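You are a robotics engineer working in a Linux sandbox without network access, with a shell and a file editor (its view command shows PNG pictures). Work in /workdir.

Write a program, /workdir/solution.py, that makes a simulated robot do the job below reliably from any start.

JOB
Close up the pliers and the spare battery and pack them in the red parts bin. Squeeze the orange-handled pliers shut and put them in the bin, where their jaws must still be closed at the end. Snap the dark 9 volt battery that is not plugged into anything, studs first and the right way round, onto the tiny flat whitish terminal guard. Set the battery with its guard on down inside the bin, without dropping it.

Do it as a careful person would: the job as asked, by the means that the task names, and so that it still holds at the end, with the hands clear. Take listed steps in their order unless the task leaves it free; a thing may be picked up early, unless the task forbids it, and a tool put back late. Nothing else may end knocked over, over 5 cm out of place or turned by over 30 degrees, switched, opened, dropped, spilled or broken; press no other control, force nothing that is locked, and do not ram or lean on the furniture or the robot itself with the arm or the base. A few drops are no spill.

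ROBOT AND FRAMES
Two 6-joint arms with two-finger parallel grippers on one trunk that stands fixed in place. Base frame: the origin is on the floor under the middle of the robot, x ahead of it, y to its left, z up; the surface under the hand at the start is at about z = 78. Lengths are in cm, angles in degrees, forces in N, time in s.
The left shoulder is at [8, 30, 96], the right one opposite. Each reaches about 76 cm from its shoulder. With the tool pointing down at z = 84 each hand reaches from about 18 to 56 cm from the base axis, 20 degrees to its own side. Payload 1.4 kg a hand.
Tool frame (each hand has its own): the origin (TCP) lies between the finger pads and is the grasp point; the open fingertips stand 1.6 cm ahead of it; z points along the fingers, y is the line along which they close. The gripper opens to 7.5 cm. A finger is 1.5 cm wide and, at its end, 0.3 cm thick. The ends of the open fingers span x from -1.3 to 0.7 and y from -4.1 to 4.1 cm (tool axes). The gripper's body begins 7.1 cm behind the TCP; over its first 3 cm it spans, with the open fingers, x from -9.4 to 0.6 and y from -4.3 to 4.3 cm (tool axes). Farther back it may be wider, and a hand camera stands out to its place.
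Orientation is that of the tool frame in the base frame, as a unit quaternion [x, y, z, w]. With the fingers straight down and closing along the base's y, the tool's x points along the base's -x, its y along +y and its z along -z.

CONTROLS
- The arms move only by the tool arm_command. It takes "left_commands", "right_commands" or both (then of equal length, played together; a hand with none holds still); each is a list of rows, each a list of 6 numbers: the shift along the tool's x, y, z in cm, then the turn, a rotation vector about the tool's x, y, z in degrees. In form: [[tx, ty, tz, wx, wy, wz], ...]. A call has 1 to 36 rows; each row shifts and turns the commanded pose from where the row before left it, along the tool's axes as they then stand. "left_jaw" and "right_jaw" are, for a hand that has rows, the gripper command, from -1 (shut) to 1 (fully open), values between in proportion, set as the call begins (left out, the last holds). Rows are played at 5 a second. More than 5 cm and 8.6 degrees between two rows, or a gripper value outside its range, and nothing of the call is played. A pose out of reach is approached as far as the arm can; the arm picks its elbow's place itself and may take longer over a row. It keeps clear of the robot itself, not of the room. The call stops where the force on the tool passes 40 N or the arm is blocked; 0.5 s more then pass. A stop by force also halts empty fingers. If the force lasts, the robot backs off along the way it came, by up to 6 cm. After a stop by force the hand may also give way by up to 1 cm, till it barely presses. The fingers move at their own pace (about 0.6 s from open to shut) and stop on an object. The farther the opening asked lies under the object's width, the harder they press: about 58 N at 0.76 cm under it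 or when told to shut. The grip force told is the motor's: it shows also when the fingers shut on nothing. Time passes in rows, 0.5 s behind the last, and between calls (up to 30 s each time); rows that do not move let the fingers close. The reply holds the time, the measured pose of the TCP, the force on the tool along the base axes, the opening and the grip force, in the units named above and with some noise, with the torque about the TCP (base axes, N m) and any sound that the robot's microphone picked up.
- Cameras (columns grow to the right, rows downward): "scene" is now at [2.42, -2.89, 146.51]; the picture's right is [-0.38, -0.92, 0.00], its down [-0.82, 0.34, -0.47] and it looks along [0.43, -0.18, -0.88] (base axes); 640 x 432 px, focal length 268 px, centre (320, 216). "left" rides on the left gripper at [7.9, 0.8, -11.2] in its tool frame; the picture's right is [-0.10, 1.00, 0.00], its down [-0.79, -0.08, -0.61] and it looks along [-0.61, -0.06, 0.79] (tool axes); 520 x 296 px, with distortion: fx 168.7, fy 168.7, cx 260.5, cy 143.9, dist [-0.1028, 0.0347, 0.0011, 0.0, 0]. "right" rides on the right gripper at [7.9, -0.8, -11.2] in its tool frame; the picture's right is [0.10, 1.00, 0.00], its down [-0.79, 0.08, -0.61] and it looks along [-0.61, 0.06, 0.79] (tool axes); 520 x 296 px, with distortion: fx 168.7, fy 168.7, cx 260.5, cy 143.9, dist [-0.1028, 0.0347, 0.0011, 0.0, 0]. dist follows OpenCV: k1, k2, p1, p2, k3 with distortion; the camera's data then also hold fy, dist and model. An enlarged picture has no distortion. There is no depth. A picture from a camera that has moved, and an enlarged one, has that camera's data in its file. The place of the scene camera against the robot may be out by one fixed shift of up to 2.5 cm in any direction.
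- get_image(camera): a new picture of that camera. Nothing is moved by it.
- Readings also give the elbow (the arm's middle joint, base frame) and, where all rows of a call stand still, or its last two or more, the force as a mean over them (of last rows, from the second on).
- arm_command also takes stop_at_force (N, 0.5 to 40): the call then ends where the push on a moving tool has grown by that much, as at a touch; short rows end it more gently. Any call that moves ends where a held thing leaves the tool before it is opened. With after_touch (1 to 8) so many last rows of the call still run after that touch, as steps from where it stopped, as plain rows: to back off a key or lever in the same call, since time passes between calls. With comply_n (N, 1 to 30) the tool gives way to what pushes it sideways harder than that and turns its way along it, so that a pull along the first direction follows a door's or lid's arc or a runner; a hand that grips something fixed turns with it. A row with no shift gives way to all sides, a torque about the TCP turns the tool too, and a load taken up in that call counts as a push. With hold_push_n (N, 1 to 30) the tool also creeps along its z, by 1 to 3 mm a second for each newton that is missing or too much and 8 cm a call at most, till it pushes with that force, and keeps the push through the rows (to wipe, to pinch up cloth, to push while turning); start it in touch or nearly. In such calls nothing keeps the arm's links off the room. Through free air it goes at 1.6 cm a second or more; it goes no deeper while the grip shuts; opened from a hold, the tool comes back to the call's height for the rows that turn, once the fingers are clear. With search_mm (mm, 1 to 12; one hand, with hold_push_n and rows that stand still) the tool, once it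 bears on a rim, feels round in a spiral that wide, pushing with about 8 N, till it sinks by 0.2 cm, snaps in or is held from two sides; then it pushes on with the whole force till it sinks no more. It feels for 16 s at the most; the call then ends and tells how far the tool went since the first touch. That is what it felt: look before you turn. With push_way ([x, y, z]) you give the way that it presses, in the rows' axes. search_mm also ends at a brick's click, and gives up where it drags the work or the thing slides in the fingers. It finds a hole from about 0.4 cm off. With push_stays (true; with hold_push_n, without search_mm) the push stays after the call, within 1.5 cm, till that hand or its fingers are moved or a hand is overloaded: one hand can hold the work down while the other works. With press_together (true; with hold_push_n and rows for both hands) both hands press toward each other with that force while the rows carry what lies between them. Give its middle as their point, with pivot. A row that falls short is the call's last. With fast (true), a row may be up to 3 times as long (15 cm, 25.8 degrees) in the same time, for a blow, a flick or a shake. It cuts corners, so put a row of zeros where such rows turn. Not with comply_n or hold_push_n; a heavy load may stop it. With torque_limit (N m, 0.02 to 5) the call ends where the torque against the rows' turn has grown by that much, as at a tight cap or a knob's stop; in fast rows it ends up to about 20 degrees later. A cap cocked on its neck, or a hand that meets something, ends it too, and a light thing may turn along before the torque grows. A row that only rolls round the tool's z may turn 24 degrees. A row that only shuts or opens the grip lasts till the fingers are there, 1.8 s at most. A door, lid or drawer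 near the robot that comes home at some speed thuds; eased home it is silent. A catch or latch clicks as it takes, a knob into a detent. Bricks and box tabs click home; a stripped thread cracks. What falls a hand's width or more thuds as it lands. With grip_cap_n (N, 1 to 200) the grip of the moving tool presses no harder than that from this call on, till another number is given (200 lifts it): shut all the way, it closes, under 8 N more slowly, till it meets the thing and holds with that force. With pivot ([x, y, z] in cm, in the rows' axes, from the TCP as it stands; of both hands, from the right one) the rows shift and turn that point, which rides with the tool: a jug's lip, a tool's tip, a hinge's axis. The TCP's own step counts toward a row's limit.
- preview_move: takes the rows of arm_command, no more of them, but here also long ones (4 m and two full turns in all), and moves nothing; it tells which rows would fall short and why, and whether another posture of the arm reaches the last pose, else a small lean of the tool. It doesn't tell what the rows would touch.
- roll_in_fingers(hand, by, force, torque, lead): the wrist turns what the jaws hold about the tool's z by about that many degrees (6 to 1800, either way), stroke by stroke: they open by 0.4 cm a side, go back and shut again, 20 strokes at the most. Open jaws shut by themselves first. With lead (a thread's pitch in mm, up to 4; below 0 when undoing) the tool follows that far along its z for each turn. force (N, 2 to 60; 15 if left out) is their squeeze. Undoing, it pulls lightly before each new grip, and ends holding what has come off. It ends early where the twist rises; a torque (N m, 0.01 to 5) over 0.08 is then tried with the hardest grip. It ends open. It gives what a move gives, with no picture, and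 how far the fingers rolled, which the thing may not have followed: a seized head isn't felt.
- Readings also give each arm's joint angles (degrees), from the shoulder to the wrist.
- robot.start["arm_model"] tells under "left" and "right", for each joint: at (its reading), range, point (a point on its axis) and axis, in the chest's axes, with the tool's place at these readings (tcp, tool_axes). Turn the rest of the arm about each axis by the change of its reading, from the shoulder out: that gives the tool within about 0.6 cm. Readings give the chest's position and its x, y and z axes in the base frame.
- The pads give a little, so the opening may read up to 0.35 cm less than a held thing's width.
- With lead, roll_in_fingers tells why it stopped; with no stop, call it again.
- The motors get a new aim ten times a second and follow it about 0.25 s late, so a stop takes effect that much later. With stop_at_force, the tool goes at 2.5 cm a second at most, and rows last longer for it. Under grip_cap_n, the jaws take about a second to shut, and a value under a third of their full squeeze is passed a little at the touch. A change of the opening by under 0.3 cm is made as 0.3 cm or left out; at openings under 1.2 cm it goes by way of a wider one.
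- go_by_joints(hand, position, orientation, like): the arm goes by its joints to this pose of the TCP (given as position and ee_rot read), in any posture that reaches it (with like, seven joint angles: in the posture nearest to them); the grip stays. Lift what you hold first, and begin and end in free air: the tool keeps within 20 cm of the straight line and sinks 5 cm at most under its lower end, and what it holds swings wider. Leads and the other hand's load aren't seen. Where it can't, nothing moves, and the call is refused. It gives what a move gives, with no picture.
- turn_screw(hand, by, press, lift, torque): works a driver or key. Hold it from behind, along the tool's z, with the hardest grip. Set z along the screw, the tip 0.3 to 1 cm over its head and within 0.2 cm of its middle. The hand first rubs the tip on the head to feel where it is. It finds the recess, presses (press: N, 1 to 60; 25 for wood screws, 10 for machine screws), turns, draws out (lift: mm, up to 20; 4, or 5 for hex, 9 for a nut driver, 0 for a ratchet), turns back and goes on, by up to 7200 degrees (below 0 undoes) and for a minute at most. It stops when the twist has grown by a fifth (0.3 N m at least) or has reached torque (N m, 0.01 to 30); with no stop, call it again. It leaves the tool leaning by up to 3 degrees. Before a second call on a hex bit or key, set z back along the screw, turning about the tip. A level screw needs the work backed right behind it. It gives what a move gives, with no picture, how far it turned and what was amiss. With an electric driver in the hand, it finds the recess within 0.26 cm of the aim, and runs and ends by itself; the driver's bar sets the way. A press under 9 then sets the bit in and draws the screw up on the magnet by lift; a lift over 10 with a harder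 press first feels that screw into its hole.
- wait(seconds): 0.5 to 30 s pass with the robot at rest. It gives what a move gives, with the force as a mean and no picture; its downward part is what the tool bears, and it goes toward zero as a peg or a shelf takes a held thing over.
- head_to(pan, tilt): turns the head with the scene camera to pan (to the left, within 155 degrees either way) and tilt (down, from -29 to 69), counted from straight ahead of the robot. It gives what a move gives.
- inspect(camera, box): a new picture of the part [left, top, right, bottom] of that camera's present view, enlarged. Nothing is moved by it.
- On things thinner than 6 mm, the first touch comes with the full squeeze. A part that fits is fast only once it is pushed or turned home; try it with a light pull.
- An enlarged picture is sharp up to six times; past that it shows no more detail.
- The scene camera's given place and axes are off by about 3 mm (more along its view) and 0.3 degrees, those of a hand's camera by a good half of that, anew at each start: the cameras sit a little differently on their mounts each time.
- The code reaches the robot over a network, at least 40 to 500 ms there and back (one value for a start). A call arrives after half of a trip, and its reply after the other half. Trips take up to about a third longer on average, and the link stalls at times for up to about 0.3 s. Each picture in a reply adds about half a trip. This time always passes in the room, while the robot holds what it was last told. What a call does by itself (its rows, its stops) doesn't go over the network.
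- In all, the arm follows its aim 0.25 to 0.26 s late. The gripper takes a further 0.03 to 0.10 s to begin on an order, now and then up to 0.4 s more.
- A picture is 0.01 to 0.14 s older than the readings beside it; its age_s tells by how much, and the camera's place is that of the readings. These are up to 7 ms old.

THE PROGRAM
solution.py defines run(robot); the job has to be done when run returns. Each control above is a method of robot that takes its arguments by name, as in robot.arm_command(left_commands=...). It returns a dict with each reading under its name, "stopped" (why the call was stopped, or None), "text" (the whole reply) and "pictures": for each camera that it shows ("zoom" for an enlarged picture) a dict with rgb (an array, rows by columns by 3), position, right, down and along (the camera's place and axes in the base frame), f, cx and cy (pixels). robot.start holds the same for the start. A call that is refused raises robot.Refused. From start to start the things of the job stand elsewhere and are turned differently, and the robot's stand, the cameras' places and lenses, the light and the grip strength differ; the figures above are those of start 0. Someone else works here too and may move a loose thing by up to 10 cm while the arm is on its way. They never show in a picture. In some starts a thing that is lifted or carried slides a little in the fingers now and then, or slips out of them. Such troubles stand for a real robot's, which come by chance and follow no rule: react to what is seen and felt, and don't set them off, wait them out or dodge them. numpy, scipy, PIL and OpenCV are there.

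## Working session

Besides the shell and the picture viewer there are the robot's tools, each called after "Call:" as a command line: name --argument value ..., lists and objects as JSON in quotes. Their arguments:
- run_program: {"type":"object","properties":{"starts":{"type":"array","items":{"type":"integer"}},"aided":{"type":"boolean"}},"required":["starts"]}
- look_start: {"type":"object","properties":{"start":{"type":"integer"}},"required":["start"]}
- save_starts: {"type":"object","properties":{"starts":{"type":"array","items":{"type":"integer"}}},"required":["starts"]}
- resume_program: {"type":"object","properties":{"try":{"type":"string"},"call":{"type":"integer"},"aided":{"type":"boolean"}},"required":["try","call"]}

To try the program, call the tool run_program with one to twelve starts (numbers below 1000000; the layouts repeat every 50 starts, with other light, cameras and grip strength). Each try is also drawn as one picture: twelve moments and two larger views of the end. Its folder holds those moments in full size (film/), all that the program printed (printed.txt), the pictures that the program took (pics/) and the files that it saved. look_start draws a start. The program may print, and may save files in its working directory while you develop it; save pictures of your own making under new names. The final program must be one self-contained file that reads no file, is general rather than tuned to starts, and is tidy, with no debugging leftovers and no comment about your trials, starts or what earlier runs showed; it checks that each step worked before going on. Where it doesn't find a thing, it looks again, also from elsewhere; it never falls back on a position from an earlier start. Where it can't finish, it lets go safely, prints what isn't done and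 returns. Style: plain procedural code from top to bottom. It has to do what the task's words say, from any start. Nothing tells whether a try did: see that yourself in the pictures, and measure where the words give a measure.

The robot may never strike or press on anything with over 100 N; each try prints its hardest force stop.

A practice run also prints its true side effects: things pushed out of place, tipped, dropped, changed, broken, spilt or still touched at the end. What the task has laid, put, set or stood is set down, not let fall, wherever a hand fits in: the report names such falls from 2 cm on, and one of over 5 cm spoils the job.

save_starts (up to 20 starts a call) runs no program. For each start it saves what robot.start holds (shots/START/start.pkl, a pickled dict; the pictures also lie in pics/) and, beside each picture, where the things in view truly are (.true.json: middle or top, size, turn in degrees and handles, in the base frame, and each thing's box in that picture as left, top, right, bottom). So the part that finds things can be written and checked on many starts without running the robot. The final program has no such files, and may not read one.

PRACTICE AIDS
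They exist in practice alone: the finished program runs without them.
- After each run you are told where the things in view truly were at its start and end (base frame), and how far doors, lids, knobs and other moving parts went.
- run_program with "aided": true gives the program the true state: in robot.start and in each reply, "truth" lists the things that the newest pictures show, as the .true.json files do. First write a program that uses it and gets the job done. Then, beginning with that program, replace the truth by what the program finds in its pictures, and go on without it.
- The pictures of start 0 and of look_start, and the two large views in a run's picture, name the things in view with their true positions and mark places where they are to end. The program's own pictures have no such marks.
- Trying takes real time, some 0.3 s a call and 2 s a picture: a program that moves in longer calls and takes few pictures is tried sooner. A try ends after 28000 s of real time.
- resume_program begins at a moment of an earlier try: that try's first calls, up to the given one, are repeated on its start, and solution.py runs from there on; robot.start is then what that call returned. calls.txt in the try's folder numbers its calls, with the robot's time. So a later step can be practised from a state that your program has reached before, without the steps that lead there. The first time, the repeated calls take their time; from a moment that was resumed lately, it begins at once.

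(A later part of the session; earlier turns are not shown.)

```bash
cd /workdir && cat src/c_sight.py src/d_motion.py
```

```text
# ---------------------------------------------------------------- pictures

GRID = block(np.arange(12, 84, 0.25), np.arange(-60, 60, 0.25), (TABLE,)).reshape(288, 480, 3)
ON_TABLE = np.eye(3)
HALF_TURN = frame(axes=turn("z", 180))


def as_view(picture, correction):
    pose = frame(picture["position"], Rotation.from_matrix(np.c_[picture["right"], picture["down"], picture["along"]]).as_matrix())
    return {"rgb": picture["rgb"], "pose": correction @ pose, "f": picture["f"], "centre": np.array([picture["cx"], picture["cy"]])}


def project(view, points):
    local = (points - view["pose"][:3, 3]) @ view["pose"][:3, :3]
    return view["centre"] + view["f"] * local[..., :2] / np.maximum(local[..., 2:], 0.1)


def whole_view(camera):
    return cameras[camera] if camera == "scene" else dict(cameras[camera], pose=tool(camera) @ cameras[camera]["pose"])


def picture(camera, points, margin=0.0):
    """An enlarged picture of the part of the view in which the points lie, with so many cm around them."""
    whole = whole_view(camera)
    size = np.array(whole["rgb"].shape[1::-1])
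    pixels = np.clip(project(whole, points), 0, size)
    extent = np.ptp(pixels, axis=0) + 2 * margin * whole["f"] / norm(points - whole["pose"][:3, 3], axis=1).min()
    half = size / 2 * np.clip((extent / size).max(), 1 / 6, 1)
    middle = np.clip((pixels.min(0) + pixels.max(0)) / 2, half, size - half)
    box = [int(round(value)) for value in np.r_[middle - half, middle + half]]
    correction = frame((0, 0, state["head error"])) if camera == "scene" else tool(camera) @ inv(reading(camera))
    return dict(as_view(link["robot"].inspect(camera=camera, box=box)["pictures"]["zoom"], correction), camera=camera)


def picture_of(camera, name, margin):
    return picture(camera, apply(things[name], shape_of(name)["points"]), margin)


def pierced(eye, points, pose, planes, margin=0.0, beyond=False):
    """Whether the lines of sight to the points pass through a convex piece, before the points or also beyond them."""
    normals = planes[:, :3] @ pose[:3, :3].T
    outside = normals @ (eye - pose[:3, 3]) + planes[:, 3] - margin
    rates = (points - eye) @ normals.T + 1e-9
    crossings = -outside / rates
    enter, leave = np.where(rates < 0, crossings, 0).max(1), np.where(rates > 0, crossings, 9).min(1)
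    return np.maximum(enter, 0) < (leave if beyond else np.minimum(leave, 1 - 0.6 / norm(points - eye, axis=1)))


def outline(view, name, pose, body=None):
    """The points of a thing's outline that the view shows, the ways out of the outline there and their colour cues."""
    body = body or shape_of(name)
    eye = view["pose"][:3, 3]
    points, ways, first, second = (body["edges"] @ pose[:3, :3].T).transpose(1, 0, 2)
    points = points + pose[:3, 3]
    rays = points - eye
    out = np.cross(rays, ways)
    pixels = project(view, points)
    keep = ((rays * first).sum(1) * (rays * second).sum(1) < 0) & (norm(out, axis=1) > 0.3 * norm(rays, axis=1))
    keep &= (pixels > 4).all(1) & (pixels < np.array(view["rgb"].shape[1::-1]) - 5).all(1)
    out = out[keep] * (np.sign((out * (first + second)).sum(1)) / (norm(out, axis=1) + 1e-9))[keep, None]
    points, cues = points[keep], body["cues"][keep].astype(int)
    hidden = np.any([pierced(eye, points + 0.05 * out, pose, part["planes"], beyond=True) for part in body["pieces"]], 0) & (cues != DARK)
    for other in set(things) - {name}:
        for part in shape_of(other)["pieces"]:
            hidden |= pierced(eye, points, things[other], part["planes"], 0.1, beyond=other != "bin" and name != "battery")
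            if other == "bin" and name == "pliers":
                cues[(cues == GRIP) & pierced(eye, points, things[other], part["planes"], beyond=True)] = GRIP_ON_RED
    if view["camera"] != "scene":
        for part in hand_shape(view["camera"], gap_of(view["camera"]))["pieces"][:5]:
            hidden |= pierced(eye, points, tool(view["camera"]), part["planes"], 0.2, beyond=True)
    return points[~hidden], out[~hidden], cues[~hidden]


def across(view, out):
    """The outline's normals in the picture."""
    normals = out @ view["pose"][:3, :2]
    return normals / norm(normals, axis=1)[:, None]


def contrast(view, blur, pixels, normals, cues):
    """How much each point's cue falls from inside to outside, at each of its places in the picture."""
    result = np.zeros(pixels.shape[:2], "f4")
    for cue in np.unique(cues):
        if cue == GREY_OR_DARK:
            some = cues == cue
            result[some] = np.maximum(*(contrast(view, blur, pixels[some], normals[some], np.full(some.sum(), either)) for either in (GREY, DARK)))
            continue
        if (cue, blur) not in view:
            smooth = cv2.GaussianBlur(view["rgb"] @ CUES[cue], (0, 0), blur)
            view[cue, blur] = np.dstack([cv2.Sobel(smooth, -1, way, 1 - way, ksize=1) for way in (1, 0)]) * (-1.25 * blur)
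        slopes = cv2.remap(view[cue, blur], pixels[cues == cue].astype("f4"), None, cv2.INTER_LINEAR)
        result[cues == cue] = (slopes * normals[cues == cue, None]).sum(2)
    return result


def pixels_per_cm(view, name, pose):
    return view["f"] / norm(middle_of(name, pose) - view["pose"][:3, 3])


def search(view, name, poses, reach, axes=ON_TABLE):
    """Slides the thing from each of the poses along the first two axes. Gives how well its outline fits at best, and where."""
    scale = pixels_per_cm(view, name, poses[0])
    step = max(2 / scale, reach / 14)
    shifts = block(*[np.arange(-(reach // step), reach // step + 1) * step] * 2, (0,)) @ axes.T
    best = -1, poses[0]
    for pose in poses:
        points, out, cues = outline(view, name, pose)
        if len(points) > 20:
            points, out, cues = (values[::len(points) // 70 + 1] for values in (points, out, cues))
            falls = contrast(view, min(round(step * scale), 8), project(view, points[:, None] + shifts), across(view, out), cues)
            scores = np.clip(falls, -0.03, 0.12).mean(0)
            if scores.max() > best[0]:
                best = scores.max(), moved(pose, shifts[scores.argmax()])
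    return best


def fit(view, name, pose, spread, prior=None, axes=ON_TABLE, about=None):
    """Pulls the outline onto the picture's edges. Gives the share of it that then lies on an edge, and the pose.

    spread tells how far the pose may be from the prior along the axes and round them (about a point), in cm and degrees.
    """
    prior, stiffness = pose if prior is None else prior, np.array(spread, float) ** -2
    about = middle_of(name, prior) if about is None else about
    extent = min(shape_of(name)["size"] * pixels_per_cm(view, name, pose), 500)
    leeway = max(1.5, extent / 125)
    for span in np.geomspace(max(extent / 16, 6), 2 * leeway, 8):
        points, out, cues = outline(view, name, pose)
        if len(points) < 25:
            return 0.0, pose
        normals, trials = across(view, out), np.linspace(-span, span, 41)
        falls = contrast(view, 1.2 if span < 10 else 2, project(view, points)[:, None] + normals[:, None] * trials[:, None], normals, cues)
        best = (falls * (1 - 0.4 * (trials / span) ** 2)).argmax(1)
        peaks = falls[np.arange(len(points)), best]
        lobes = np.maximum(falls - 0.6 * peaks[:, None], 0) * (abs(trials - trials[best, None]) < 3)
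        offsets = lobes @ trials / (lobes.sum(1) + 1e-9)
        middle = apply(pose @ inv(prior), about)
        gains = view["f"] / ((points - view["pose"][:3, 3]) @ view["pose"][:3, 2]) / norm(out @ view["pose"][:3, :2], axis=1)
        effects = gains[:, None] * np.c_[out @ axes, np.radians(np.cross(points - middle, out) @ axes)]
        away = np.r_[(middle - about) @ axes, difference(prior, pose)[1] @ axes]
        change, noise = np.zeros(6), span / 4
        for _ in range(6):
            weights = np.clip(peaks / 0.1, 0, 1) ** 2 / (1 + ((offsets - effects @ change) / noise) ** 2) ** 2 / noise ** 2 / 4
            change = np.linalg.solve(effects.T * weights @ effects + np.diag(stiffness), effects.T * weights @ offsets - stiffness * away)
        pose = moved(turned(pose, rotation(axes @ change[3:]), middle), axes @ change[:3])
    return np.mean((abs(offsets - effects @ change) < leeway) & (peaks > 0.03)), pose


def spun(name, pose, angles, axis=(0, 0, 1)):
    return [turned(pose, rotation(np.multiply(axis, angle)), middle_of(name, pose)) for angle in angles]


# ---------------------------------------------------------------- finding the things

def from_above(view, height):
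    """Maps over the table's grid, at that height, of where the view shows each colour."""
    rgb = cv2.remap(view["rgb"], project(view, GRID + (0, 0, height)).astype("f4"), None, cv2.INTER_LINEAR) + 6.0
    red, green, blue = rgb.transpose(2, 0, 1)
    wood = np.median(rgb[(red > 1.15 * green) & (red < 1.9 * green) & (green > 1.35 * blue)], axis=0)
    shown = rgb.sum(2) > 18
    red, green, blue = np.log(rgb / wood).transpose(2, 0, 1)
    warm, cool = red - green, blue - green
    return {"wood": (abs(warm) < 0.25) & (cool < 0.4) & (red > -0.8), "bin": warm > 0.3,
            "pliers": (warm > 0.3) & (cool < 0.4) & (red > 0), "battery": (red < -0.75) & (warm < 0.25) & shown,
            "guard": (blue > 0.55) & (cool > 0.4) & (warm < 0)}


def blurred(mask, cm):
    return cv2.GaussianBlur(mask.astype("f4"), (0, 0), cm * 4)


def likely_places(view, name):
    """Places where the view shows a patch of the thing's colour and size that is no other known thing, the likeliest first."""
    height, size = {"bin": (6, 6), "pliers": (1, 4), "battery": (2.3, 1), "guard": (0.3, 0.8)}[name]
    colours = from_above(view, height)
    score = blurred(colours[name], size)
    if name in ("battery", "guard"):
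        score -= 1.5 * blurred(~colours["wood"] & ~colours["bin"], 3)
    peaks = (score == cv2.dilate(score, np.ones((8 * int(size + 1) + 1,) * 2))) & (score > 0.03)
    places = GRID[peaks][np.argsort(GRID[peaks][:, 0] / 200 - score[peaks])]
    known = [(things[other], shape_of(other)) for other in set(things) - {"bin"}]
    for pose, body in known + [(tool(hand), hand_shape(hand, gap_of(hand))) for hand in SIDE if name != "bin"]:
        for part in body["pieces"][:5 if body["size"] > 25 else None]:
            places = places[~pierced(view["pose"][:3, 3], places + (0, 0, height), pose, part["planes"], 0.5, beyond=True)]
    return places[:3]


def fit_opening(view, pose, spread):
    """Fits the pliers with openings near the one believed, and keeps the best."""
    trials = []
    for state["opening"] in range(max(state["opening"] - 6, 0), min(state["opening"] + 6, PLIERS_OPEN) + 1, 3):
        trials.append((*fit(view, "pliers", pose, spread), state["opening"]))
    share, pose, state["opening"] = max(trials, key=lambda trial: trial[0] - trial[2] / 300)
    return share, pose


def find(view, name):
    """Looks closely at the likely places for a thing, and keeps its pose if its outline fits at one of them."""
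    things.pop(name, None)
    forms = [(state["opening"], state["face"], side) for side in ((0, 0), (90, 0), (0, 90), (180, 0))[:4 if name == "battery" else 1]]
    if name == "pliers":
        forms = [(opening, face, (0, 0)) for opening in (PLIERS_OPEN, PLIERS_OPEN // 2, 0) for face in (1, -1)]
    for place in likely_places(view, name):
        reach = {"bin": 5, "pliers": 5, "battery": 2, "guard": 1}[name]
        close = picture(view["camera"], place + block((0,), (0,), (0, 9 if name == "bin" else 2)), shape_of(name)["size"] / 2 + reach)
        trials = []
        for state["opening"], state["face"], side in forms:
            pose = levelled(name, frame(place, turn("xy", side)) @ frame(-shape_of(name)["middle"]))
            angles = range(-180, 0 if reach < 5 and 90 not in side else 180, 10 if reach < 5 else 6)
            pose = search(close, name, spun(name, pose, angles), reach)[1]
            trials.append((*fit(close, name, pose, (3, 3, 1.5 if name == "bin" else 0.3, 0.5, 0.5, 8)), state["opening"], state["face"]))
        share, pose, state["opening"], state["face"] = max(trials, key=lambda trial: trial[0])
        if name == "pliers":
            share, pose = fit_opening(close, pose, (1, 1, 0.3, 0.5, 0.5, 4))
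        if share > 0.6:
            if name == "bin" and view["camera"] == "scene":
                state["head error"] += TABLE - pose[2, 3]
            things[name] = levelled(name, pose)
            if name == "guard":
                find_ring(close)
            return


def face_on(view, pose, height, half=(1.3, 0.7)):
    """The brightness over a thing's face at that height of its frame, 20 cells to the cm, with its x along the rows."""
    cells = block(np.linspace(-half[0], half[0], round(40 * half[0]) + 1), np.linspace(-half[1], half[1], round(40 * half[1]) + 1), (height,))
    pixels = project(view, apply(pose, cells)).astype("f4").reshape(round(40 * half[0]) + 1, -1, 2)
    return cv2.remap(view["rgb"].mean(2, dtype="f4"), pixels, None, cv2.INTER_LINEAR)


def find_ring(view):
    """Turns the guard's frame so that its ring, which casts more shade than its small stud, lies toward +x."""
    face = face_on(view, things["guard"], GUARD_TOP + 0.1)
    shade = np.maximum(np.median(face) - face, 0) ** 2
    if shade[:len(face) // 2].sum() > shade[len(face) // 2:].sum():
        things["guard"] = things["guard"] @ HALF_TURN


def map_free_table(view):
    """Keeps, for each place on the grid, how far it is from the table's edge and from all that is not part of the job."""
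    wood = cv2.morphologyEx(from_above(view, 0)["wood"].astype("u1"), cv2.MORPH_OPEN, np.ones((9, 9)))
    top = cv2.fillConvexPoly(np.zeros_like(wood), cv2.convexHull(cv2.findNonZero(wood)), 1)
    free = cv2.morphologyEx(wood, cv2.MORPH_CLOSE, np.ones((3, 3))).ravel() > 0
    for name in set(things) - {"bin"}:
        for part in shape_of(name)["pieces"]:
            free[~free] = pierced(view["pose"][:3, 3], GRID.reshape(-1, 3)[~free], things[name], part["planes"], 1.5, beyond=True)
    state["free"] = cv2.distanceTransform(free.reshape(top.shape) * top, cv2.DIST_L2, 5) / 4


# ---------------------------------------------------------------- moving

STIFFNESS = np.array([80, 80, 80, 12, 10, 10])      # of the joints, N m per radian
FIRM = 36           # N, the hardest push


def note(reply):
    link.update({"heard": None}, **reply)
    if held:
        things[held["name"]] = tool(held["hand"]) @ held["pose"]


def apart(pose, other):
    """How far apart poses are, in cm, with 2.5 degrees counted as a cm."""
    shift, angle = difference(pose, other)
    return np.maximum(norm(shift, axis=-1), norm(angle, axis=-1) / 2.5)


def setting_out(hand):
    """Where the hand is, leaving out that part of its lag which only large turns of the joints would make good."""
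    def lag(poses):
        return np.concatenate(difference(as_seen(hand, wanted[hand]), poses), -1) * (1, 1, 1, 0.25, 0.25, 0.25)

    q = joints(hand, as_seen(hand, wanted[hand]))[0]
    effects = lag(tool_poses(hand, q + np.eye(6))) - lag(tool_poses(hand, q))
    return as_read(hand, tool_poses(hand, q + np.linalg.solve(effects @ effects.T + 0.007 * np.eye(6), effects @ lag(tool(hand))))[0])


def strain(hand):
    return aim[hand][:3, 3] - reading(hand)[:3, 3]


def command(hand, poses):
    """Moves the hand's aim by the steps from where the hand is through the poses."""
    way = [setting_out(hand)]
    for pose in as_read(hand, tool_poses(hand, joints(hand, poses)[0])):
        count = int(apart(way[-1], pose) / 3) + 1
        way += list(between(way[-1], pose, np.arange(1, count + 1) / count))
    wanted[hand] = way[-1]
    play(hand, np.array(way))


def play(hand, way):
    """Moves the hand's aim by the steps between the poses."""
    steps = inv(way[:-1]) @ way[1:]
    note(link["robot"].arm_command(**{hand + "_commands": np.c_[steps[:, :3, 3], rotation_vector(steps[:, :3, :3])].tolist()}))
    aim[hand] = aim[hand] @ inv(way[0]) @ way[-1]
    if link["stopped"]:
        aim[hand] = wanted[hand] = reading(hand)
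    if held.get("hand") == hand and gap_of(hand) < held["gap"] - 1:
        name = held["name"]
        held.clear()
        raise Trouble(f"the {name} slipped out of the fingers")
    if link["stopped"]:
        raise Trouble(link["stopped"])


def set_gap(hand, gap, force=200):
    note(link["robot"].arm_command(**{hand + "_commands": [[0.0] * 6], hand + "_jaw": 2 * gap / FULL_GAP - 1}, grip_cap_n=force))
    note(link["robot"].wait(seconds=0.5))


def follow(hand, path, carefully, watch=False):
    """Goes along a path, watching the bin if told so; carefully, in short steps and no further if the hand is held up."""
    length = np.r_[0, np.cumsum(apart(path[:-1], path[1:]))]
    step, rows = (0.6, 2) if carefully else (2, 7)
    marks = path[np.searchsorted(length, np.linspace(0, length[-1], int(length[-1] / step) + 2)[1:] - 1e-6)]
    before = strain(hand)
    for count, first in enumerate(range(0, len(marks), rows)):
        command(hand, marks[first:first + rows])
        if carefully and norm(strain(hand) - before) > 3:
            command(hand, moved(tool(hand), before - strain(hand)))
            raise Trouble(f"the {hand} hand was held up")
        if watch and (count % 3 == 2 or not carefully):
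            sight_bin(hand, 1.0 if carefully else 2.5)


def settle(hand, goal, tolerance=0.15):
    for _ in range(4):
        if apart(tool(hand), goal) > tolerance:
            command(hand, goal)


def rise(hand, height=HOVER):
    follow(hand, raised(tool(hand), np.linspace(0, height, 50)), carefully=True)


def lower(hand, goal, beyond=0.0):
    """Goes straight down to the goal, or so far beyond it, unless the hand meets something. Gives the least height over the goal."""
    free, limit = strain(hand)[2], 2.0
    while (height := tool(hand)[2, 3] - goal[2, 3]) > 0.07 - beyond:
        step = min(0.6 if height > 1.5 else 0.3, height + beyond)
        command(hand, raised(goal, height - step))
        if height - (tool(hand)[2, 3] - goal[2, 3]) > max(0.5 * step, 0.08):
            free, limit = strain(hand)[2], 0.8
        elif free - strain(hand)[2] > limit:
            height = tool(hand)[2, 3] - goal[2, 3]
            command(hand, raised(goal, height + 0.7 * (free - strain(hand)[2])))
            break
    return height


def hop(hand, change):
    """Lifts the hand off and sets it down as lightly as before, changed by so much.

    Every joint comes in from the same side each time, so that its friction and play stay the same.
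    """
    here = tool(hand)
    there = change @ here
    aside = tool_poses(hand, joints(hand, raised(there, 2.6))[0] + (0.6, 0, 0, 0, 2, 2))
    aside = raised(there, 2.6) @ inv(tool_poses(hand, joints(hand, raised(there, 2.6))[0])) @ aside
    way = [*raised(here, np.array([0, 0.6, 1.4, 2.2, 2.6])), *aside, *aside, *raised(there, np.array([2.6, 2.6, 2, 1.5, 1.1, 0.8, 0.5, 0.25, 0, 0]))]
    play(hand, as_read(hand, np.array(way)))
    wanted[hand] = reading(hand)


def press(hand, point):
    """Pushes straight down on a point that the hand bears on, harder and harder, and eases off. Tells whether there was a snap."""
    q = joints(hand, tool(hand))[0]
    start = tool_poses(hand, q)[0]
    rises = apply(tool_poses(hand, q + np.eye(6)) @ inv(start), point)[:, 2] - point[2]
    aims = tool_poses(hand, q - np.outer(np.arange(60), np.degrees(np.degrees(rises) / 100 / STIFFNESS)))
    push, heard = 0, None
    while heard != "snap" and (more := min(int((FIRM - norm(link[hand + "_contact_force"])) * 0.6), 6, len(aims) - 1 - push)) > 0:
        play(hand, aims[push:push + more + 1])
        push, heard = push + more, link["heard"]
    if push:
        play(hand, aims[np.linspace(push, 0, 12).round().astype(int)])
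    return heard == "snap"


def travel(hand, goal):
    """Takes the hand to the goal. Before a tight last stretch it looks anew; it gives up there if its load has slid."""
    for last_stretch in (False, True):
        path, least = route(hand, goal)
        room = room_to_pass(hand, path[::10])
        if least < min(room[0], 0) - 0.5:
            raise Trouble(f"the {hand} hand has no free way")
        roomy = np.flatnonzero(room > 2) * 10
        start, end = (len(path), len(path)) if last_stretch or not len(roomy) else (roomy[0], roomy[-1] + 1)
        if start > 0:
            follow(hand, path[:start + 1], carefully=True, watch=start == len(path))
        if end > start + 1:
            follow(hand, path[start:end], carefully=False, watch=end < len(path))
        if end == len(path):
            break
        if held.get("hand") == hand and check_grip() > 0.6:
            return False
    settle(hand, goal, 0.4)
    return True


def park(*hands):
    for hand in hands:
        if apart(tool(hand), parked(hand)) > 4:
            travel(hand, parked(hand))
```

```bash
cd /workdir && cat src/e_look.py src/f_job.py
```

```text
# ---------------------------------------------------------------- looking

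def correct(hand, change):
    """Sets the hand's readings right, so that what it saw at some pose comes to lie at change @ pose."""
    shift, angle = difference(reading(hand), change @ tool(hand))
    error[hand] = shift, rotation(angle)
    note({})


def sight_bin(hand, reach=2.5):
    """Sets the hand's readings right by the bin, if its camera shows enough of that. reach tells how far off they may be."""
    known = things["bin"]
    if len(outline(whole_view(hand), "bin", known)[0]) < 30 + 20 * min(reach, 3):
        return False
    view = picture_of(hand, "bin", reach)
    pose = search(view, "bin", spun("bin", known, np.arange(-2, 3) * reach * 0.6), reach)[1] if reach > 1 else known
    for _ in range(2):
        share, pose = fit(view, "bin", pose, reach * np.array((0.3, 0.3, 0.2, 0.6, 0.6, 0.6)), known, about=tool(hand)[:3, 3])
    if share > 0.6:
        correct(hand, known @ inv(pose))
    return share > 0.6


def look(hand, name, reach=2.5, moved_itself=True):
    """Finds a thing that lies before the hand's camera anew, and sets the hand's height and tilt right by it.

    Where the thing is not taken to have moved, the rest of the difference is put down to the hand as well.
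    """
    view = picture_of(hand, name, reach)
    pose = search(view, name, spun(name, things[name], (-10, -5, 0, 5, 10)), reach)[1]
    share, pose = fit(view, name, pose, (3, 3, 0.6, 0.2, 0.2, 10))
    if name == "pliers":
        share, pose = fit_opening(view, pose, (1, 1, 0.3, 0.1, 0.1, 4))
    if share < 0.55:
        raise Trouble(f"the {name} is not where it was")
    if moved_itself:
        things[name] = levelled(name, pose)
    correct(hand, things[name] @ inv(pose))
    return view


def check_grip():
    """Finds how the carried thing lies in the fingers. Gives how far it has slid."""
    name, hand, before = held["name"], held["hand"], held["pose"]
    view, axes = picture_of(hand, name, 1.0), tool(hand)[:3, [0, 2, 1]]
    spread = 0.5, 0.5, 0.2, 2, 2, 6
    share, pose = fit(view, name, things[name], (0.3, 0.3, 0.2, 1, 1, 1), axes=axes, about=tool(hand)[:3, 3])
    if share < 0.7:
        poses = [turned(things[name], rotation(axes[:, 2] * angle), tool(hand)[:3, 3]) for angle in range(-40, 41, 4)]
        again = fit(view, name, search(view, name, poses, 1.5, axes)[1], spread, axes=axes, about=tool(hand)[:3, 3])
        if again[0] > share + 0.15:
            share, pose = again
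    if share < 0.45:
        raise Trouble(f"the {name} cannot be seen in the fingers")
    held.update(pose=inv(tool(hand)) @ pose, gap=gap_of(hand))
    note({})
    return norm(apply(held["pose"], shape_of(name)["points"]) - apply(before, shape_of(name)["points"]), axis=1).max()


def misfit():
    """The shift and turn that would bring the carried battery, which bears on the guard, square over it."""
    hand = held["hand"]
    view = picture_of(hand, "battery", 1.0)
    pose = fit(view, "battery", things["battery"], (0.15, 0.15, 0.1, 0.7, 0.7, 0.7), axes=tool(hand)[:3, [0, 2, 1]])[1]
    held["pose"] = inv(tool(hand)) @ pose
    correct(hand, frame((0, 0, TABLE + STUDS_MEET - lowest(pose, block((-0.7, 0.7), (-0.2, 0.2), (0,))))))
    view["pose"] = raised(view["pose"], things["battery"][2, 3] - pose[2, 3])
    pose = search(view, "guard", spun("guard", things["guard"], (-10, -5, 0, 5, 10)), 0.8)[1]
    share, things["guard"] = fit(view, "guard", pose, (1, 1, 0.01, 0.1, 0.1, 10))
    if share < 0.5:
        raise Trouble("the guard cannot be seen under the battery")
    angle = difference(things["battery"], things["guard"])[1] * (0, 0, 1)
    return moved(turned(np.eye(4), rotation(angle), things["battery"][:3, 3]), (things["guard"][:3, 3] - things["battery"][:3, 3]) * (1, 1, 0))


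def survey(*names):
    """Finds the bin and these things from the head, and whatever it misses from the hands."""
    park("left", "right")
    for name in names:
        things.pop(name, None)
    before = things.get("bin")
    view = picture("scene", GRID.reshape(-1, 3))
    for name in ("bin", *names):
        find(view, name)
    if "bin" not in things:
        raise Trouble("the bin cannot be found")
    for name in set(things) - {"bin", *names, held.get("name")}:
        things[name] = things["bin"] @ inv(before) @ things[name]
    for hand in SIDE:
        sight_bin(hand, 6.0)
    for hand in SIDE:
        for name in [name for name in names if name not in things]:
            find(picture(hand, GRID.reshape(-1, 3)), name)
    map_free_table(picture("scene", GRID.reshape(-1, 3)))
    for name in set(names) - set(things):
        raise Trouble(f"the {name} cannot be found")


# ---------------------------------------------------------------- handling

SHUT = 3            # degrees of opening up to which the pliers count as shut


def close_round(name, hand, grip, width):
    """Brings the open fingers down round a thing and shuts them."""
    park(other_hand(hand))
    set_gap(hand, min(width + PLAY_TO_GRIP, FULL_GAP))
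    travel(hand, raised(on_floor(things[name] @ grip), HOVER))
    look(hand, name, moved_itself=sight_bin(hand))
    if rooms(name, things[name][None], [(hand, grip, width, 0)])[0, 0] < -0.3:
        raise Trouble(f"the {name} lies where the {hand} hand has no room")
    settle(hand, raised(on_floor(things[name] @ grip), HOVER - 1))
    look(hand, name, 0.7)
    if lower(hand, on_floor(things[name] @ grip)) > (0.25 if name == "guard" else 0.5):
        rise(hand)
        raise Trouble(f"the fingers did not get down beside the {name}")
    set_gap(hand, 0, 20 if name == "guard" else 200)


def open_and_rise(hand, play):
    held.clear()
    set_gap(hand, min(gap_of(hand) + play, FULL_GAP))
    rise(hand)


def pick_up(name, hand, grip, width):
    close_round(name, hand, grip, width)
    if not 1.2 < gap_of(hand) < width + 0.5:
        open_and_rise(hand, 2 * PLAY_TO_GRIP)
        raise Trouble(f"the fingers did not shut on the {name}")
    pose = inv(tool(hand)) @ things[name]
    pose = squared(pose, (0, 1, 0), apply(pose, grip[:3, 3]))
    held.update(name=name, hand=hand, gap=gap_of(hand), pose=moved(pose, apply(pose, grip[:3, 3]) * (0, -1, 0)))
    rise(hand)
    check_grip()


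def set_down(goal):
    """Lowers the carried thing till it bears on what is under it, lets go and looks whether it has stayed."""
    name, hand = held["name"], held["hand"]
    settle(hand, raised(goal, HOVER) @ inv(held["pose"]))
    if abs(lower(hand, goal @ inv(held["pose"]), beyond=1.2)) > 1.15:
        rise(hand)
        raise Trouble(f"the {name} did not come down where it should")
    things[name] = levelled(name, things[name])
    open_and_rise(hand, PLAY_TO_LEAVE + 0.2 if in_bin(name, goal) else PLAY_TO_GRIP)
    look(hand, name, 1.5)


def bring_over(name, goals, left_out=()):
    """Carries a thing till it hangs over one of the goals, gripping it anew on the way where need be. Gives that goal."""
    for _ in range(12):
        hand, grip, width, goal, final = choose(name, goals(name), left_out)
        if not held:
            pick_up(name, hand, grip, width)
        elif name == "battery" and not state["studs seen"]:
            look_at_studs()
        elif travel(hand, raised(goal, HOVER) @ grip) and check_grip() < 0.8:
            if final:
                return goal
            set_down(goal)
    raise Trouble(f"the {name} could not be brought into place")


def look_at_studs():
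    """Turns the battery's studs toward the other hand's camera, and its frame so that the small stud lies toward +x."""
    hand = held["hand"]
    eye = whole_view(other_hand(hand))["pose"][:3, 3]
    places = GRID[::8, ::8][state["free"][::8, ::8] > 5]
    poses = frame(dice.choice(places, 20000) + np.outer(dice.uniform(6, 20, 20000), (0, 0, 1)), Rotation.random(20000, dice).as_matrix())
    rays = poses[:, :3, 3] - eye
    facing = (rays * poses[:, :3, 2]).sum(1) / norm(rays, axis=1)
    q, slack = joints(hand, poses @ inv(held["pose"]))
    cost = norm(rays, axis=1) / 20 - 4 * facing + poses[:, 2, 3] / 10 + abs(q - joints(hand, tool(hand))[0]).max(1) / 60
    good = np.flatnonzero((facing > 0.75) & (slack > 8) & (norm(rays, axis=1) > 25))
    good = good[room_to_pass(hand, poses[good] @ inv(held["pose"])) > AMPLE]
    if not len(good):
        raise Trouble("the battery's studs cannot be turned toward a camera")
    travel(hand, poses[good[cost[good].argmin()]] @ inv(held["pose"]))
    check_grip()
    view = picture_of(other_hand(hand), "battery", 2.5)
    state["studs seen"] = True


# ---------------------------------------------------------------- the job

def squeeze_pliers():
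    grips = grips_of("jaws")
    worth = enough(rooms("pliers", things["pliers"][None], grips)[:, 0]) - [grip[3] for grip in grips]
    hand, grip, width, _ = grips[worth.argmax()]
    close_round("pliers", hand, grip, width)
    state["opening"] = 0
    open_and_rise(hand, PLAY_TO_GRIP)
    look(hand, "pliers", 1.5)
    if state["opening"] > SHUT:
        raise Trouble("the pliers did not shut")


def pack_pliers():
    if state["opening"] > SHUT:
        squeeze_pliers()
    if held or not in_bin("pliers", things["pliers"]):
        set_down(bring_over("pliers", goals_in_bin))
    if state["opening"] > SHUT or not in_bin("pliers", things["pliers"]):
        raise Trouble("the pliers do not lie shut in the bin")


def goals_on_guard(_):
    return raised(things["guard"], STUDS_MEET)[None], np.zeros(1)


def snap_battery():
    bring_over("battery", goals_on_guard, ("guard",))
    hand, planned = held["hand"], things["guard"]
    find_ring(look(hand, "guard", moved_itself=sight_bin(hand)))
    if apart(planned, things["guard"]) > 8:
        raise Trouble("the guard lies the other way round")
    for height in (2.0, 0.8):
        settle(hand, raised(goals_on_guard("battery")[0][0], height) @ inv(held["pose"]))
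        look(hand, "guard", 0.5)
        check_grip()
    goal = goals_on_guard("battery")[0][0] @ inv(held["pose"])
    lower(hand, goal, beyond=1.0)
    picture_of(hand, "battery", 1.0)
    press(hand, goal)
    picture_of(hand, "battery", 1.0)
    rise(hand)
    state["guarded"] = True
    things.pop("guard")
    check_grip()


def pack_battery():
    if held or not in_bin("battery", things["battery"]):
        set_down(bring_over("battery", goals_in_bin))


def begin(robot):
    link["robot"] = robot
    note(robot.start)
    state.update({"opening": PLIERS_OPEN, "face": 1, "guarded": False, "studs seen": False, "head error": 0.0})
    for hand in SIDE:
        error[hand], aim[hand], wanted[hand] = (np.zeros(3), np.eye(3)), reading(hand), reading(hand)
        cameras[hand] = dict(as_view(robot.start["pictures"][hand], inv(reading(hand))), camera=hand)
    note(robot.head_to(pan=0, tilt=57))
    cameras["scene"] = dict(as_view(robot.get_image(camera="scene")["pictures"]["scene"], np.eye(4)), camera="scene")


def run(robot):
    begin(robot)
    steps = [(pack_pliers, "pliers", "the pliers are not packed shut"), (snap_battery, "guard", "the guard is not on the battery"),
             (pack_battery, "battery", "the battery is not packed")]
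    for _ in range(2):
        try:
            survey(*[name for name in ("pliers", "battery", "guard") if name in [step[1] for step in steps] and name != held.get("name")])
            while steps:
                steps[0][0]()
                steps.pop(0)
            break
        except (Trouble, robot.Refused) as trouble:
            print(f"Trouble: {trouble}.")
    park("left", "right")
    print("Not done: " + "; ".join(step[2] for step in steps) + "." if steps else "Done.")
```

```bash
cd /workdir && cat dev.py build.sh lg.sh x5.py views.py off.py
```

```text
# ================================================================ development hooks
import pickle as _pickle, time as _time, copy as _copy, builtins as _b, traceback as _tb
np.set_printoptions(precision=2, suppress=True, linewidth=190)
_LOG = open('log.txt', 'w'); _T = {}; _N = [0]; _C = {}
_NAMES = {'bin': 'red parts bin', 'battery': 'spare 9 volt battery', 'guard': 'battery terminal guard', 'pliers': 'orange combination pliers'}
def log(*a): _b.print(f"[{link.get('clock', 0):.0f}]", *a, file=_LOG, flush=True)
def print(*a): log('PRINT', *a); _b.print(*a)
def _yaw(X): return float(np.degrees(np.arctan2(X[1, 0], X[0, 0])))
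def _d(X): return f"{X[:3, 3]} y{_yaw(X):.1f} t{np.degrees(np.arccos(np.clip(X[2, 2], -1, 1))):.1f}"
def _tr(n):
    t = _T.get(_NAMES[n], {}); s = f"{t.get('centre')} y{t.get('yaw')} t{t.get('tilt')}"
    if n == 'pliers' and 'pliers handle' in _T: s += f" pivot {_T['pliers handle'].get('pivot')} open {_T['pliers handle'].get('now')}"
    return s
class _Robot:
    def __init__(s, r): s.r = r; s.start = r.start; s.Refused = r.Refused; s.see(r.start)
    def see(s, reply):
        for t in reply.get('truth', []): _T[t['name']] = t
        return reply
    def __getattr__(s, k):
        def call(**kw):
            t = _time.time(); r = s.see(getattr(s.r, k)(**kw)); _N[0] += 1
            _C.setdefault(k, []).append(_time.time() - t)
            odd = [l for l in r.get('text', '').split('\n') if not l.startswith(('left_', 'right_', 'clock', 'chest', 'head pan', 'truth')) and 'joints allow' not in l and 'stops so far' not in l and k != 'inspect']
            if odd: log('  text', _N[0], ' | '.join(odd)[:300])
            if r.get('stopped') or r.get('heard'): log('  !!', k, _N[0], r.get('stopped'), r.get('heard'))
            return r
        return call
_views = []
def _snapshot(view, tag):
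    _views.append({'tag': tag, 'view': {k: v for k, v in view.items() if isinstance(k, str)}, 'things': _copy.deepcopy(things), 'state': {k: v for k, v in state.items() if k != 'free'},
                   'held': _copy.deepcopy(held), 'error': _copy.deepcopy(error), 'T': _copy.deepcopy({k: v for k, v in _T.items() if k in _NAMES.values() or k == 'pliers handle'}),
                   'link': {k: v for k, v in link.items() if k not in ('robot', 'pictures', 'truth', 'arm_model')}, 'call': _N[0]})
_picture = picture
def picture(camera, points, margin=0.0):
    v = _picture(camera, points, margin); _snapshot(v, camera); v['n'] = len(_views) - 1
    return v
_fit = fit
def fit(view, name, pose, spread, prior=None, axes=ON_TABLE, about=None):
    share, out = _fit(view, name, pose, spread, prior, axes, about)
    if 'n' in view: _views[view['n']].setdefault('fits', []).append((name, share, out, state['opening'], state['guarded']))
    if view['camera'] != 'scene': log(f"   fit #{view.get('n')} {view['camera']} {name} {share:.2f} moved {difference(pose, out)[0]} {difference(pose, out)[1]}")
    return share, out
def _wrap(name, after=None, before=None):
    f = globals()[name]
    def g(*a, **k):
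        if before: log(name, before(*a, **k))
        r = f(*a, **k)
        if after: log(name, '->', after(r, *a, **k))
        return r
    globals()[name] = g
_err = lambda h: f"err {error[h][0]} {rotation_vector(error[h][1])}"
_wrap('find', lambda r, v, n: f"{n} {_d(things[n]) if n in things else None} open {state['opening']} head {state['head error']:.2f} TRUE {_tr(n)}")
_wrap('sight_bin', lambda r, h, *a: f"{h} {r} {_err(h)}")
_wrap('look', lambda r, h, n, *a, **k: f"{h} {n} {_d(things[n])} {_err(h)} TRUE {_tr(n)}")
_wrap('check_grip', lambda r: f"slid {r:.2f} gap {held['gap']} in tool {held['pose'][:3, 3]} now {_d(things[held['name']])} TRUE {_tr(held['name'])}")
_wrap('route', lambda r, h, g: f"{h} to {g[:3, 3]} q {joints(h, g)[0][0].round()} least {r[1]:.2f} top {r[0][:, 2, 3].max():.0f} call {_N[0]}")
_wrap('lower', lambda r, h, g, *a, **k: f"{h} height {r:.2f} off {difference(g, tool(h))[0]} {difference(g, tool(h))[1]} F {link[h + '_contact_force']}")
_wrap('set_gap', lambda r, h, g, *a, **k: f"{h} {g:.1f}: {gap_of(h)} force {link[h + '_gripper_force']}")
_wrap('choose', lambda r, n, *a, **k: f"{n} {r[0]} width {r[2]} grip z {r[1][:3, 2]} goal {_d(r[3])} final {r[4]}")
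_play = play
def play(hand, way):
    try: _play(hand, way)
    finally:
        if _V[0]: log(f"     c {tool(hand)[:3, 3]} r {difference(_V[1], tool(hand))[1]} F {link[hand + '_contact_force']} gap {gap_of(hand)} strain {strain(hand)} {link['heard'] or ''}")
_V = [0, None]
def _verbose(name):
    f = globals()[name]
    def g(h, goal, *a, **k):
        _V[:] = 1, goal if goal.ndim == 2 else tool(h); log(name, 'goal', _V[1][:3, 3])
        try: return f(h, goal, *a, **k)
        finally: _V[0] = 0
    globals()[name] = g
_verbose('press'); _verbose('lower')
_run = globals().get('run')
def run(robot):
    t0 = _time.time()
    try: (globals().get('experiment') or _run)(_Robot(robot))
    except Exception: log(_tb.format_exc()); _b.print(_tb.format_exc())
    finally:
        log('END calls', _N[0], 'real', round(_time.time() - t0), 'cpu', round(_time.process_time()), {k: (len(v), round(float(np.mean(v)), 2)) for k, v in _C.items()})
        for n in _NAMES: log('  truth', n, _tr(n))
        _pickle.dump(_views, open('views.pkl', 'wb'))
#!/bin/bash
# ./build.sh        -> p.py (the program) and solution.py (program + dev hooks [+ experiment file])
# ./build.sh final  -> solution.py = the program alone
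cd /workdir; cat src/*.py > p.py
if [ "$1" = final ]; then cp p.py solution.py; else cat p.py dev.py $1 > solution.py; fi
#!/bin/bash
# lg.sh run from_time [to_time] [v]
grep -v "text [0-9]* [a-z]* joints allow" runs/$1/log.txt | awk -v a=$2 -v b=${3:-9999} '{t=substr($1,2)+0; if (t>=a && t<=b) print}' | { if [ "$4" = v ]; then cat; else grep -v "fit #\|     c \|lower goal\|sight_bin\|set_gap"; fi; } | sed 's/  */ /g' | cut -c1-${W:-210}
def experiment(robot):
    begin(robot)
    survey('pliers','battery','guard')
    state['studs seen']=True
    for _ in range(3):
        try:
            bring_over("battery", goals_on_guard, ("guard",));hand=held['hand']
            find_ring(look(hand, "guard", moved_itself=sight_bin(hand)));break
        except Trouble as t:
            log('Trouble',t);survey(*({'battery','guard'}-{held.get('name')}))
    goal=lambda:goals_on_guard("battery")[0][0] @ inv(held["pose"])
    settle(hand, raised(goal(), 2.0),0.1)
    look(hand, "guard", 0.7)
    lower(hand,goal(),beyond=1.0)
    for k in range(9):
        change=misfit();foot=things['battery'][:3,3]
        log('TOUCH',k,'off',apply(change,foot)-foot,rotation_vector(change[:3,:3])[2].round(1),'read',reading(hand)[:3,3],'strain',strain(hand),'F',link[hand+'_contact_force'],'TRUE',_tr('battery'),_tr('guard'))
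        if k>=5 and norm(apply(change,foot)-foot)<0.07:
            snapped=press(hand,foot);log('PRESSED',snapped)
            if snapped:break
            change=misfit()
        hop(hand,change)
    rise(hand,4);picture_of(hand,'battery',2.5)
    log('RISEN','TRUE',_tr('battery'),_tr('guard'))
"""python3 views.py run cols width [indices]  -> v/a.png with the last fit of each picture drawn"""
from off import *
def restore(V):
    things.clear();things.update(V['things']);state.update(V['state']);held.clear();held.update(V['held']);error.update(V['error']);link.update(V['link'])
    return dict(V['view'])
def load(run): return pickle.load(open(f'runs/{run}/views.pkl','rb'))
if __name__=='__main__':
    ims=[]
    for run in sys.argv[1].split(','):
      Vs=load(run)
      for i in [int(a) for a in sys.argv[4:]] or range(len(Vs)):
        if i>=len(Vs):continue
        V=Vs[i];v=restore(V);im=v['rgb'].copy();tag=f"{run[-2:]}#{i} {V['tag']}"
        if V.get('fits'):
            n,sh,X,state['opening'],state['guarded']=max(V['fits'],key=lambda f:f[1]);draw(v,n,X,im);tag+=f" {n} {sh:.2f}"
        cv2.putText(im,tag,(4,22),0,0.7,(0,255,255),2);ims.append(im)
    sheet(ims,int(sys.argv[2]),int(sys.argv[3]))
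"""offline helpers"""
import json,time,pickle,sys
import p
from p import *
np.set_printoptions(precision=1,suppress=True,linewidth=190)
NAMES={'bin':'red parts bin','battery':'spare 9 volt battery','guard':'battery terminal guard'}
def truth_of(T):
    fl=lambda c,y:frame([c[0],c[1],78],turn('z',y))
    W={n:fl(T[k]['centre'],T[k]['yaw']) for n,k in NAMES.items() if k in T}
    if 'pliers handle' in T:W['pliers']=fl(T['pliers handle']['pivot'],T['orange combination pliers']['yaw']+15)
    return W
def truth(s):
    T={}
    for c in ('scene','left','right'):
        for t in json.load(open(f'shots/{s}/pics/000_{c}.true.json'))['things']: T[t['name']]=t
    return truth_of(T)
def reset():
    things.clear();held.clear();state.update({'opening':30,'face':1,'guarded':False,'head error':0.})
    for h in SIDE: error[h]=(np.zeros(3),np.eye(3))
def yaw(X): return np.degrees(np.arctan2(X[1,0],X[0,0]))
def draw(view,name,pose,im=None,col=(0,255,0)):
    im=view['rgb'].copy() if im is None else im
    for u in project(view,outline(view,name,pose)[0]): cv2.circle(im,(int(round(u[0])),int(round(u[1]))),1,col,-1)
    return im
def sheet(ims,cols,w=320,out='v/a.png'):
    ims=[cv2.resize(i,(w,int(w*0.62)),interpolation=cv2.INTER_AREA) for i in ims];ims+=[ims[0]*0]*(-len(ims)%cols)
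    cv2.imwrite(out,np.vstack([np.hstack(ims[i:i+cols]) for i in range(0,len(ims),cols)])[...,::-1])
class Crop:
    def __init__(s,pics):s.pics=pics
    def inspect(s,camera,box):
        c=s.pics[camera];H,W=c['rgb'].shape[:2];k=min(W/(box[2]-box[0]),2.5)
        M=np.array([[k,0,-k*box[0]],[0,k,-k*box[1]]],float)
        return {'pictures':{'zoom':dict(c,rgb=cv2.warpAffine(c['rgb'],M,(int(k*(box[2]-box[0])),int(k*(box[3]-box[1]))),flags=cv2.INTER_CUBIC),f=c['f']*k,cx=k*(c['cx']-box[0]),cy=k*(c['cy']-box[1]))}}
```

```bash
cd /workdir; ls runs | tail -30; cat t13.py; cat t15.py
```

```text
012_start2
012_start28
012_start31
012_start6
013_start32
014_start0
014_start7
015_start0
015_start13
015_start7
016_start0
016_start1
016_start12
016_start14
016_start22
016_start7
017_start0
017_start7
018_start0
018_start12
018_start15
018_start7
018_start8
018_start9
019_start0
019_start1
019_start14
019_start22
019_start7
019_start8
from t8 import *
def best(name):
    poses,own=goals_in_bin(name);G=grips_of(name)
    R=np.array([rooms(name,poses[i][None],[g],play=0.7)[0,0] for i,g in enumerate(G)])
    W=own+enough(R)-[g[3] for g in G];k=W.argmax();h,g=G[k][:2]
    q=joints(h,on_floor(poses[k]@g))[0][0]
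    return poses[k],f"{h[0]} p{np.degrees(np.arccos(-g[2,2])):.0f} w{G[k][2]} room {R[k]:.1f} own {distance(poses[k],shape_of(name)['points'],obstacles('left',name))[0]:.1f} el{q[2]:.0f} {desc(poses[k])} W{W[k]:.2f}"
for s in range(int(sys.argv[1]),int(sys.argv[2])):
    for w in (-90,90):
        setup(s);things.pop('guard');state['opening']=0;state['guarded']=True
        state['ways']=(w,);P,a=best('pliers');things['pliers']=levelled('pliers',P);state.pop('ways')
        _,b=best('battery')
        print(s,things['bin'][:2,3],'jaws y%+d'%np.sign(P[1,0]),'P',a,'| B',b,flush=True)
from views import *
ims=[]
for run in sys.argv[1].split(','):
  for i,V in enumerate(load(run)):
    if V['held'].get('name')=='battery' and V['tag'] not in ('scene',V['held']['hand']):
        v=restore(V);im=v['rgb'].copy();draw(v,'battery',things['battery'],im)
        u=project(v,apply(things['battery'],(0.635,0,0)));cv2.circle(im,tuple(u.astype(int)),6,(255,0,0),2)
        cv2.putText(im,f"{run} #{i}",(4,22),0,0.7,(0,255,255),2);ims.append(im)
sheet(ims,3,520)
```

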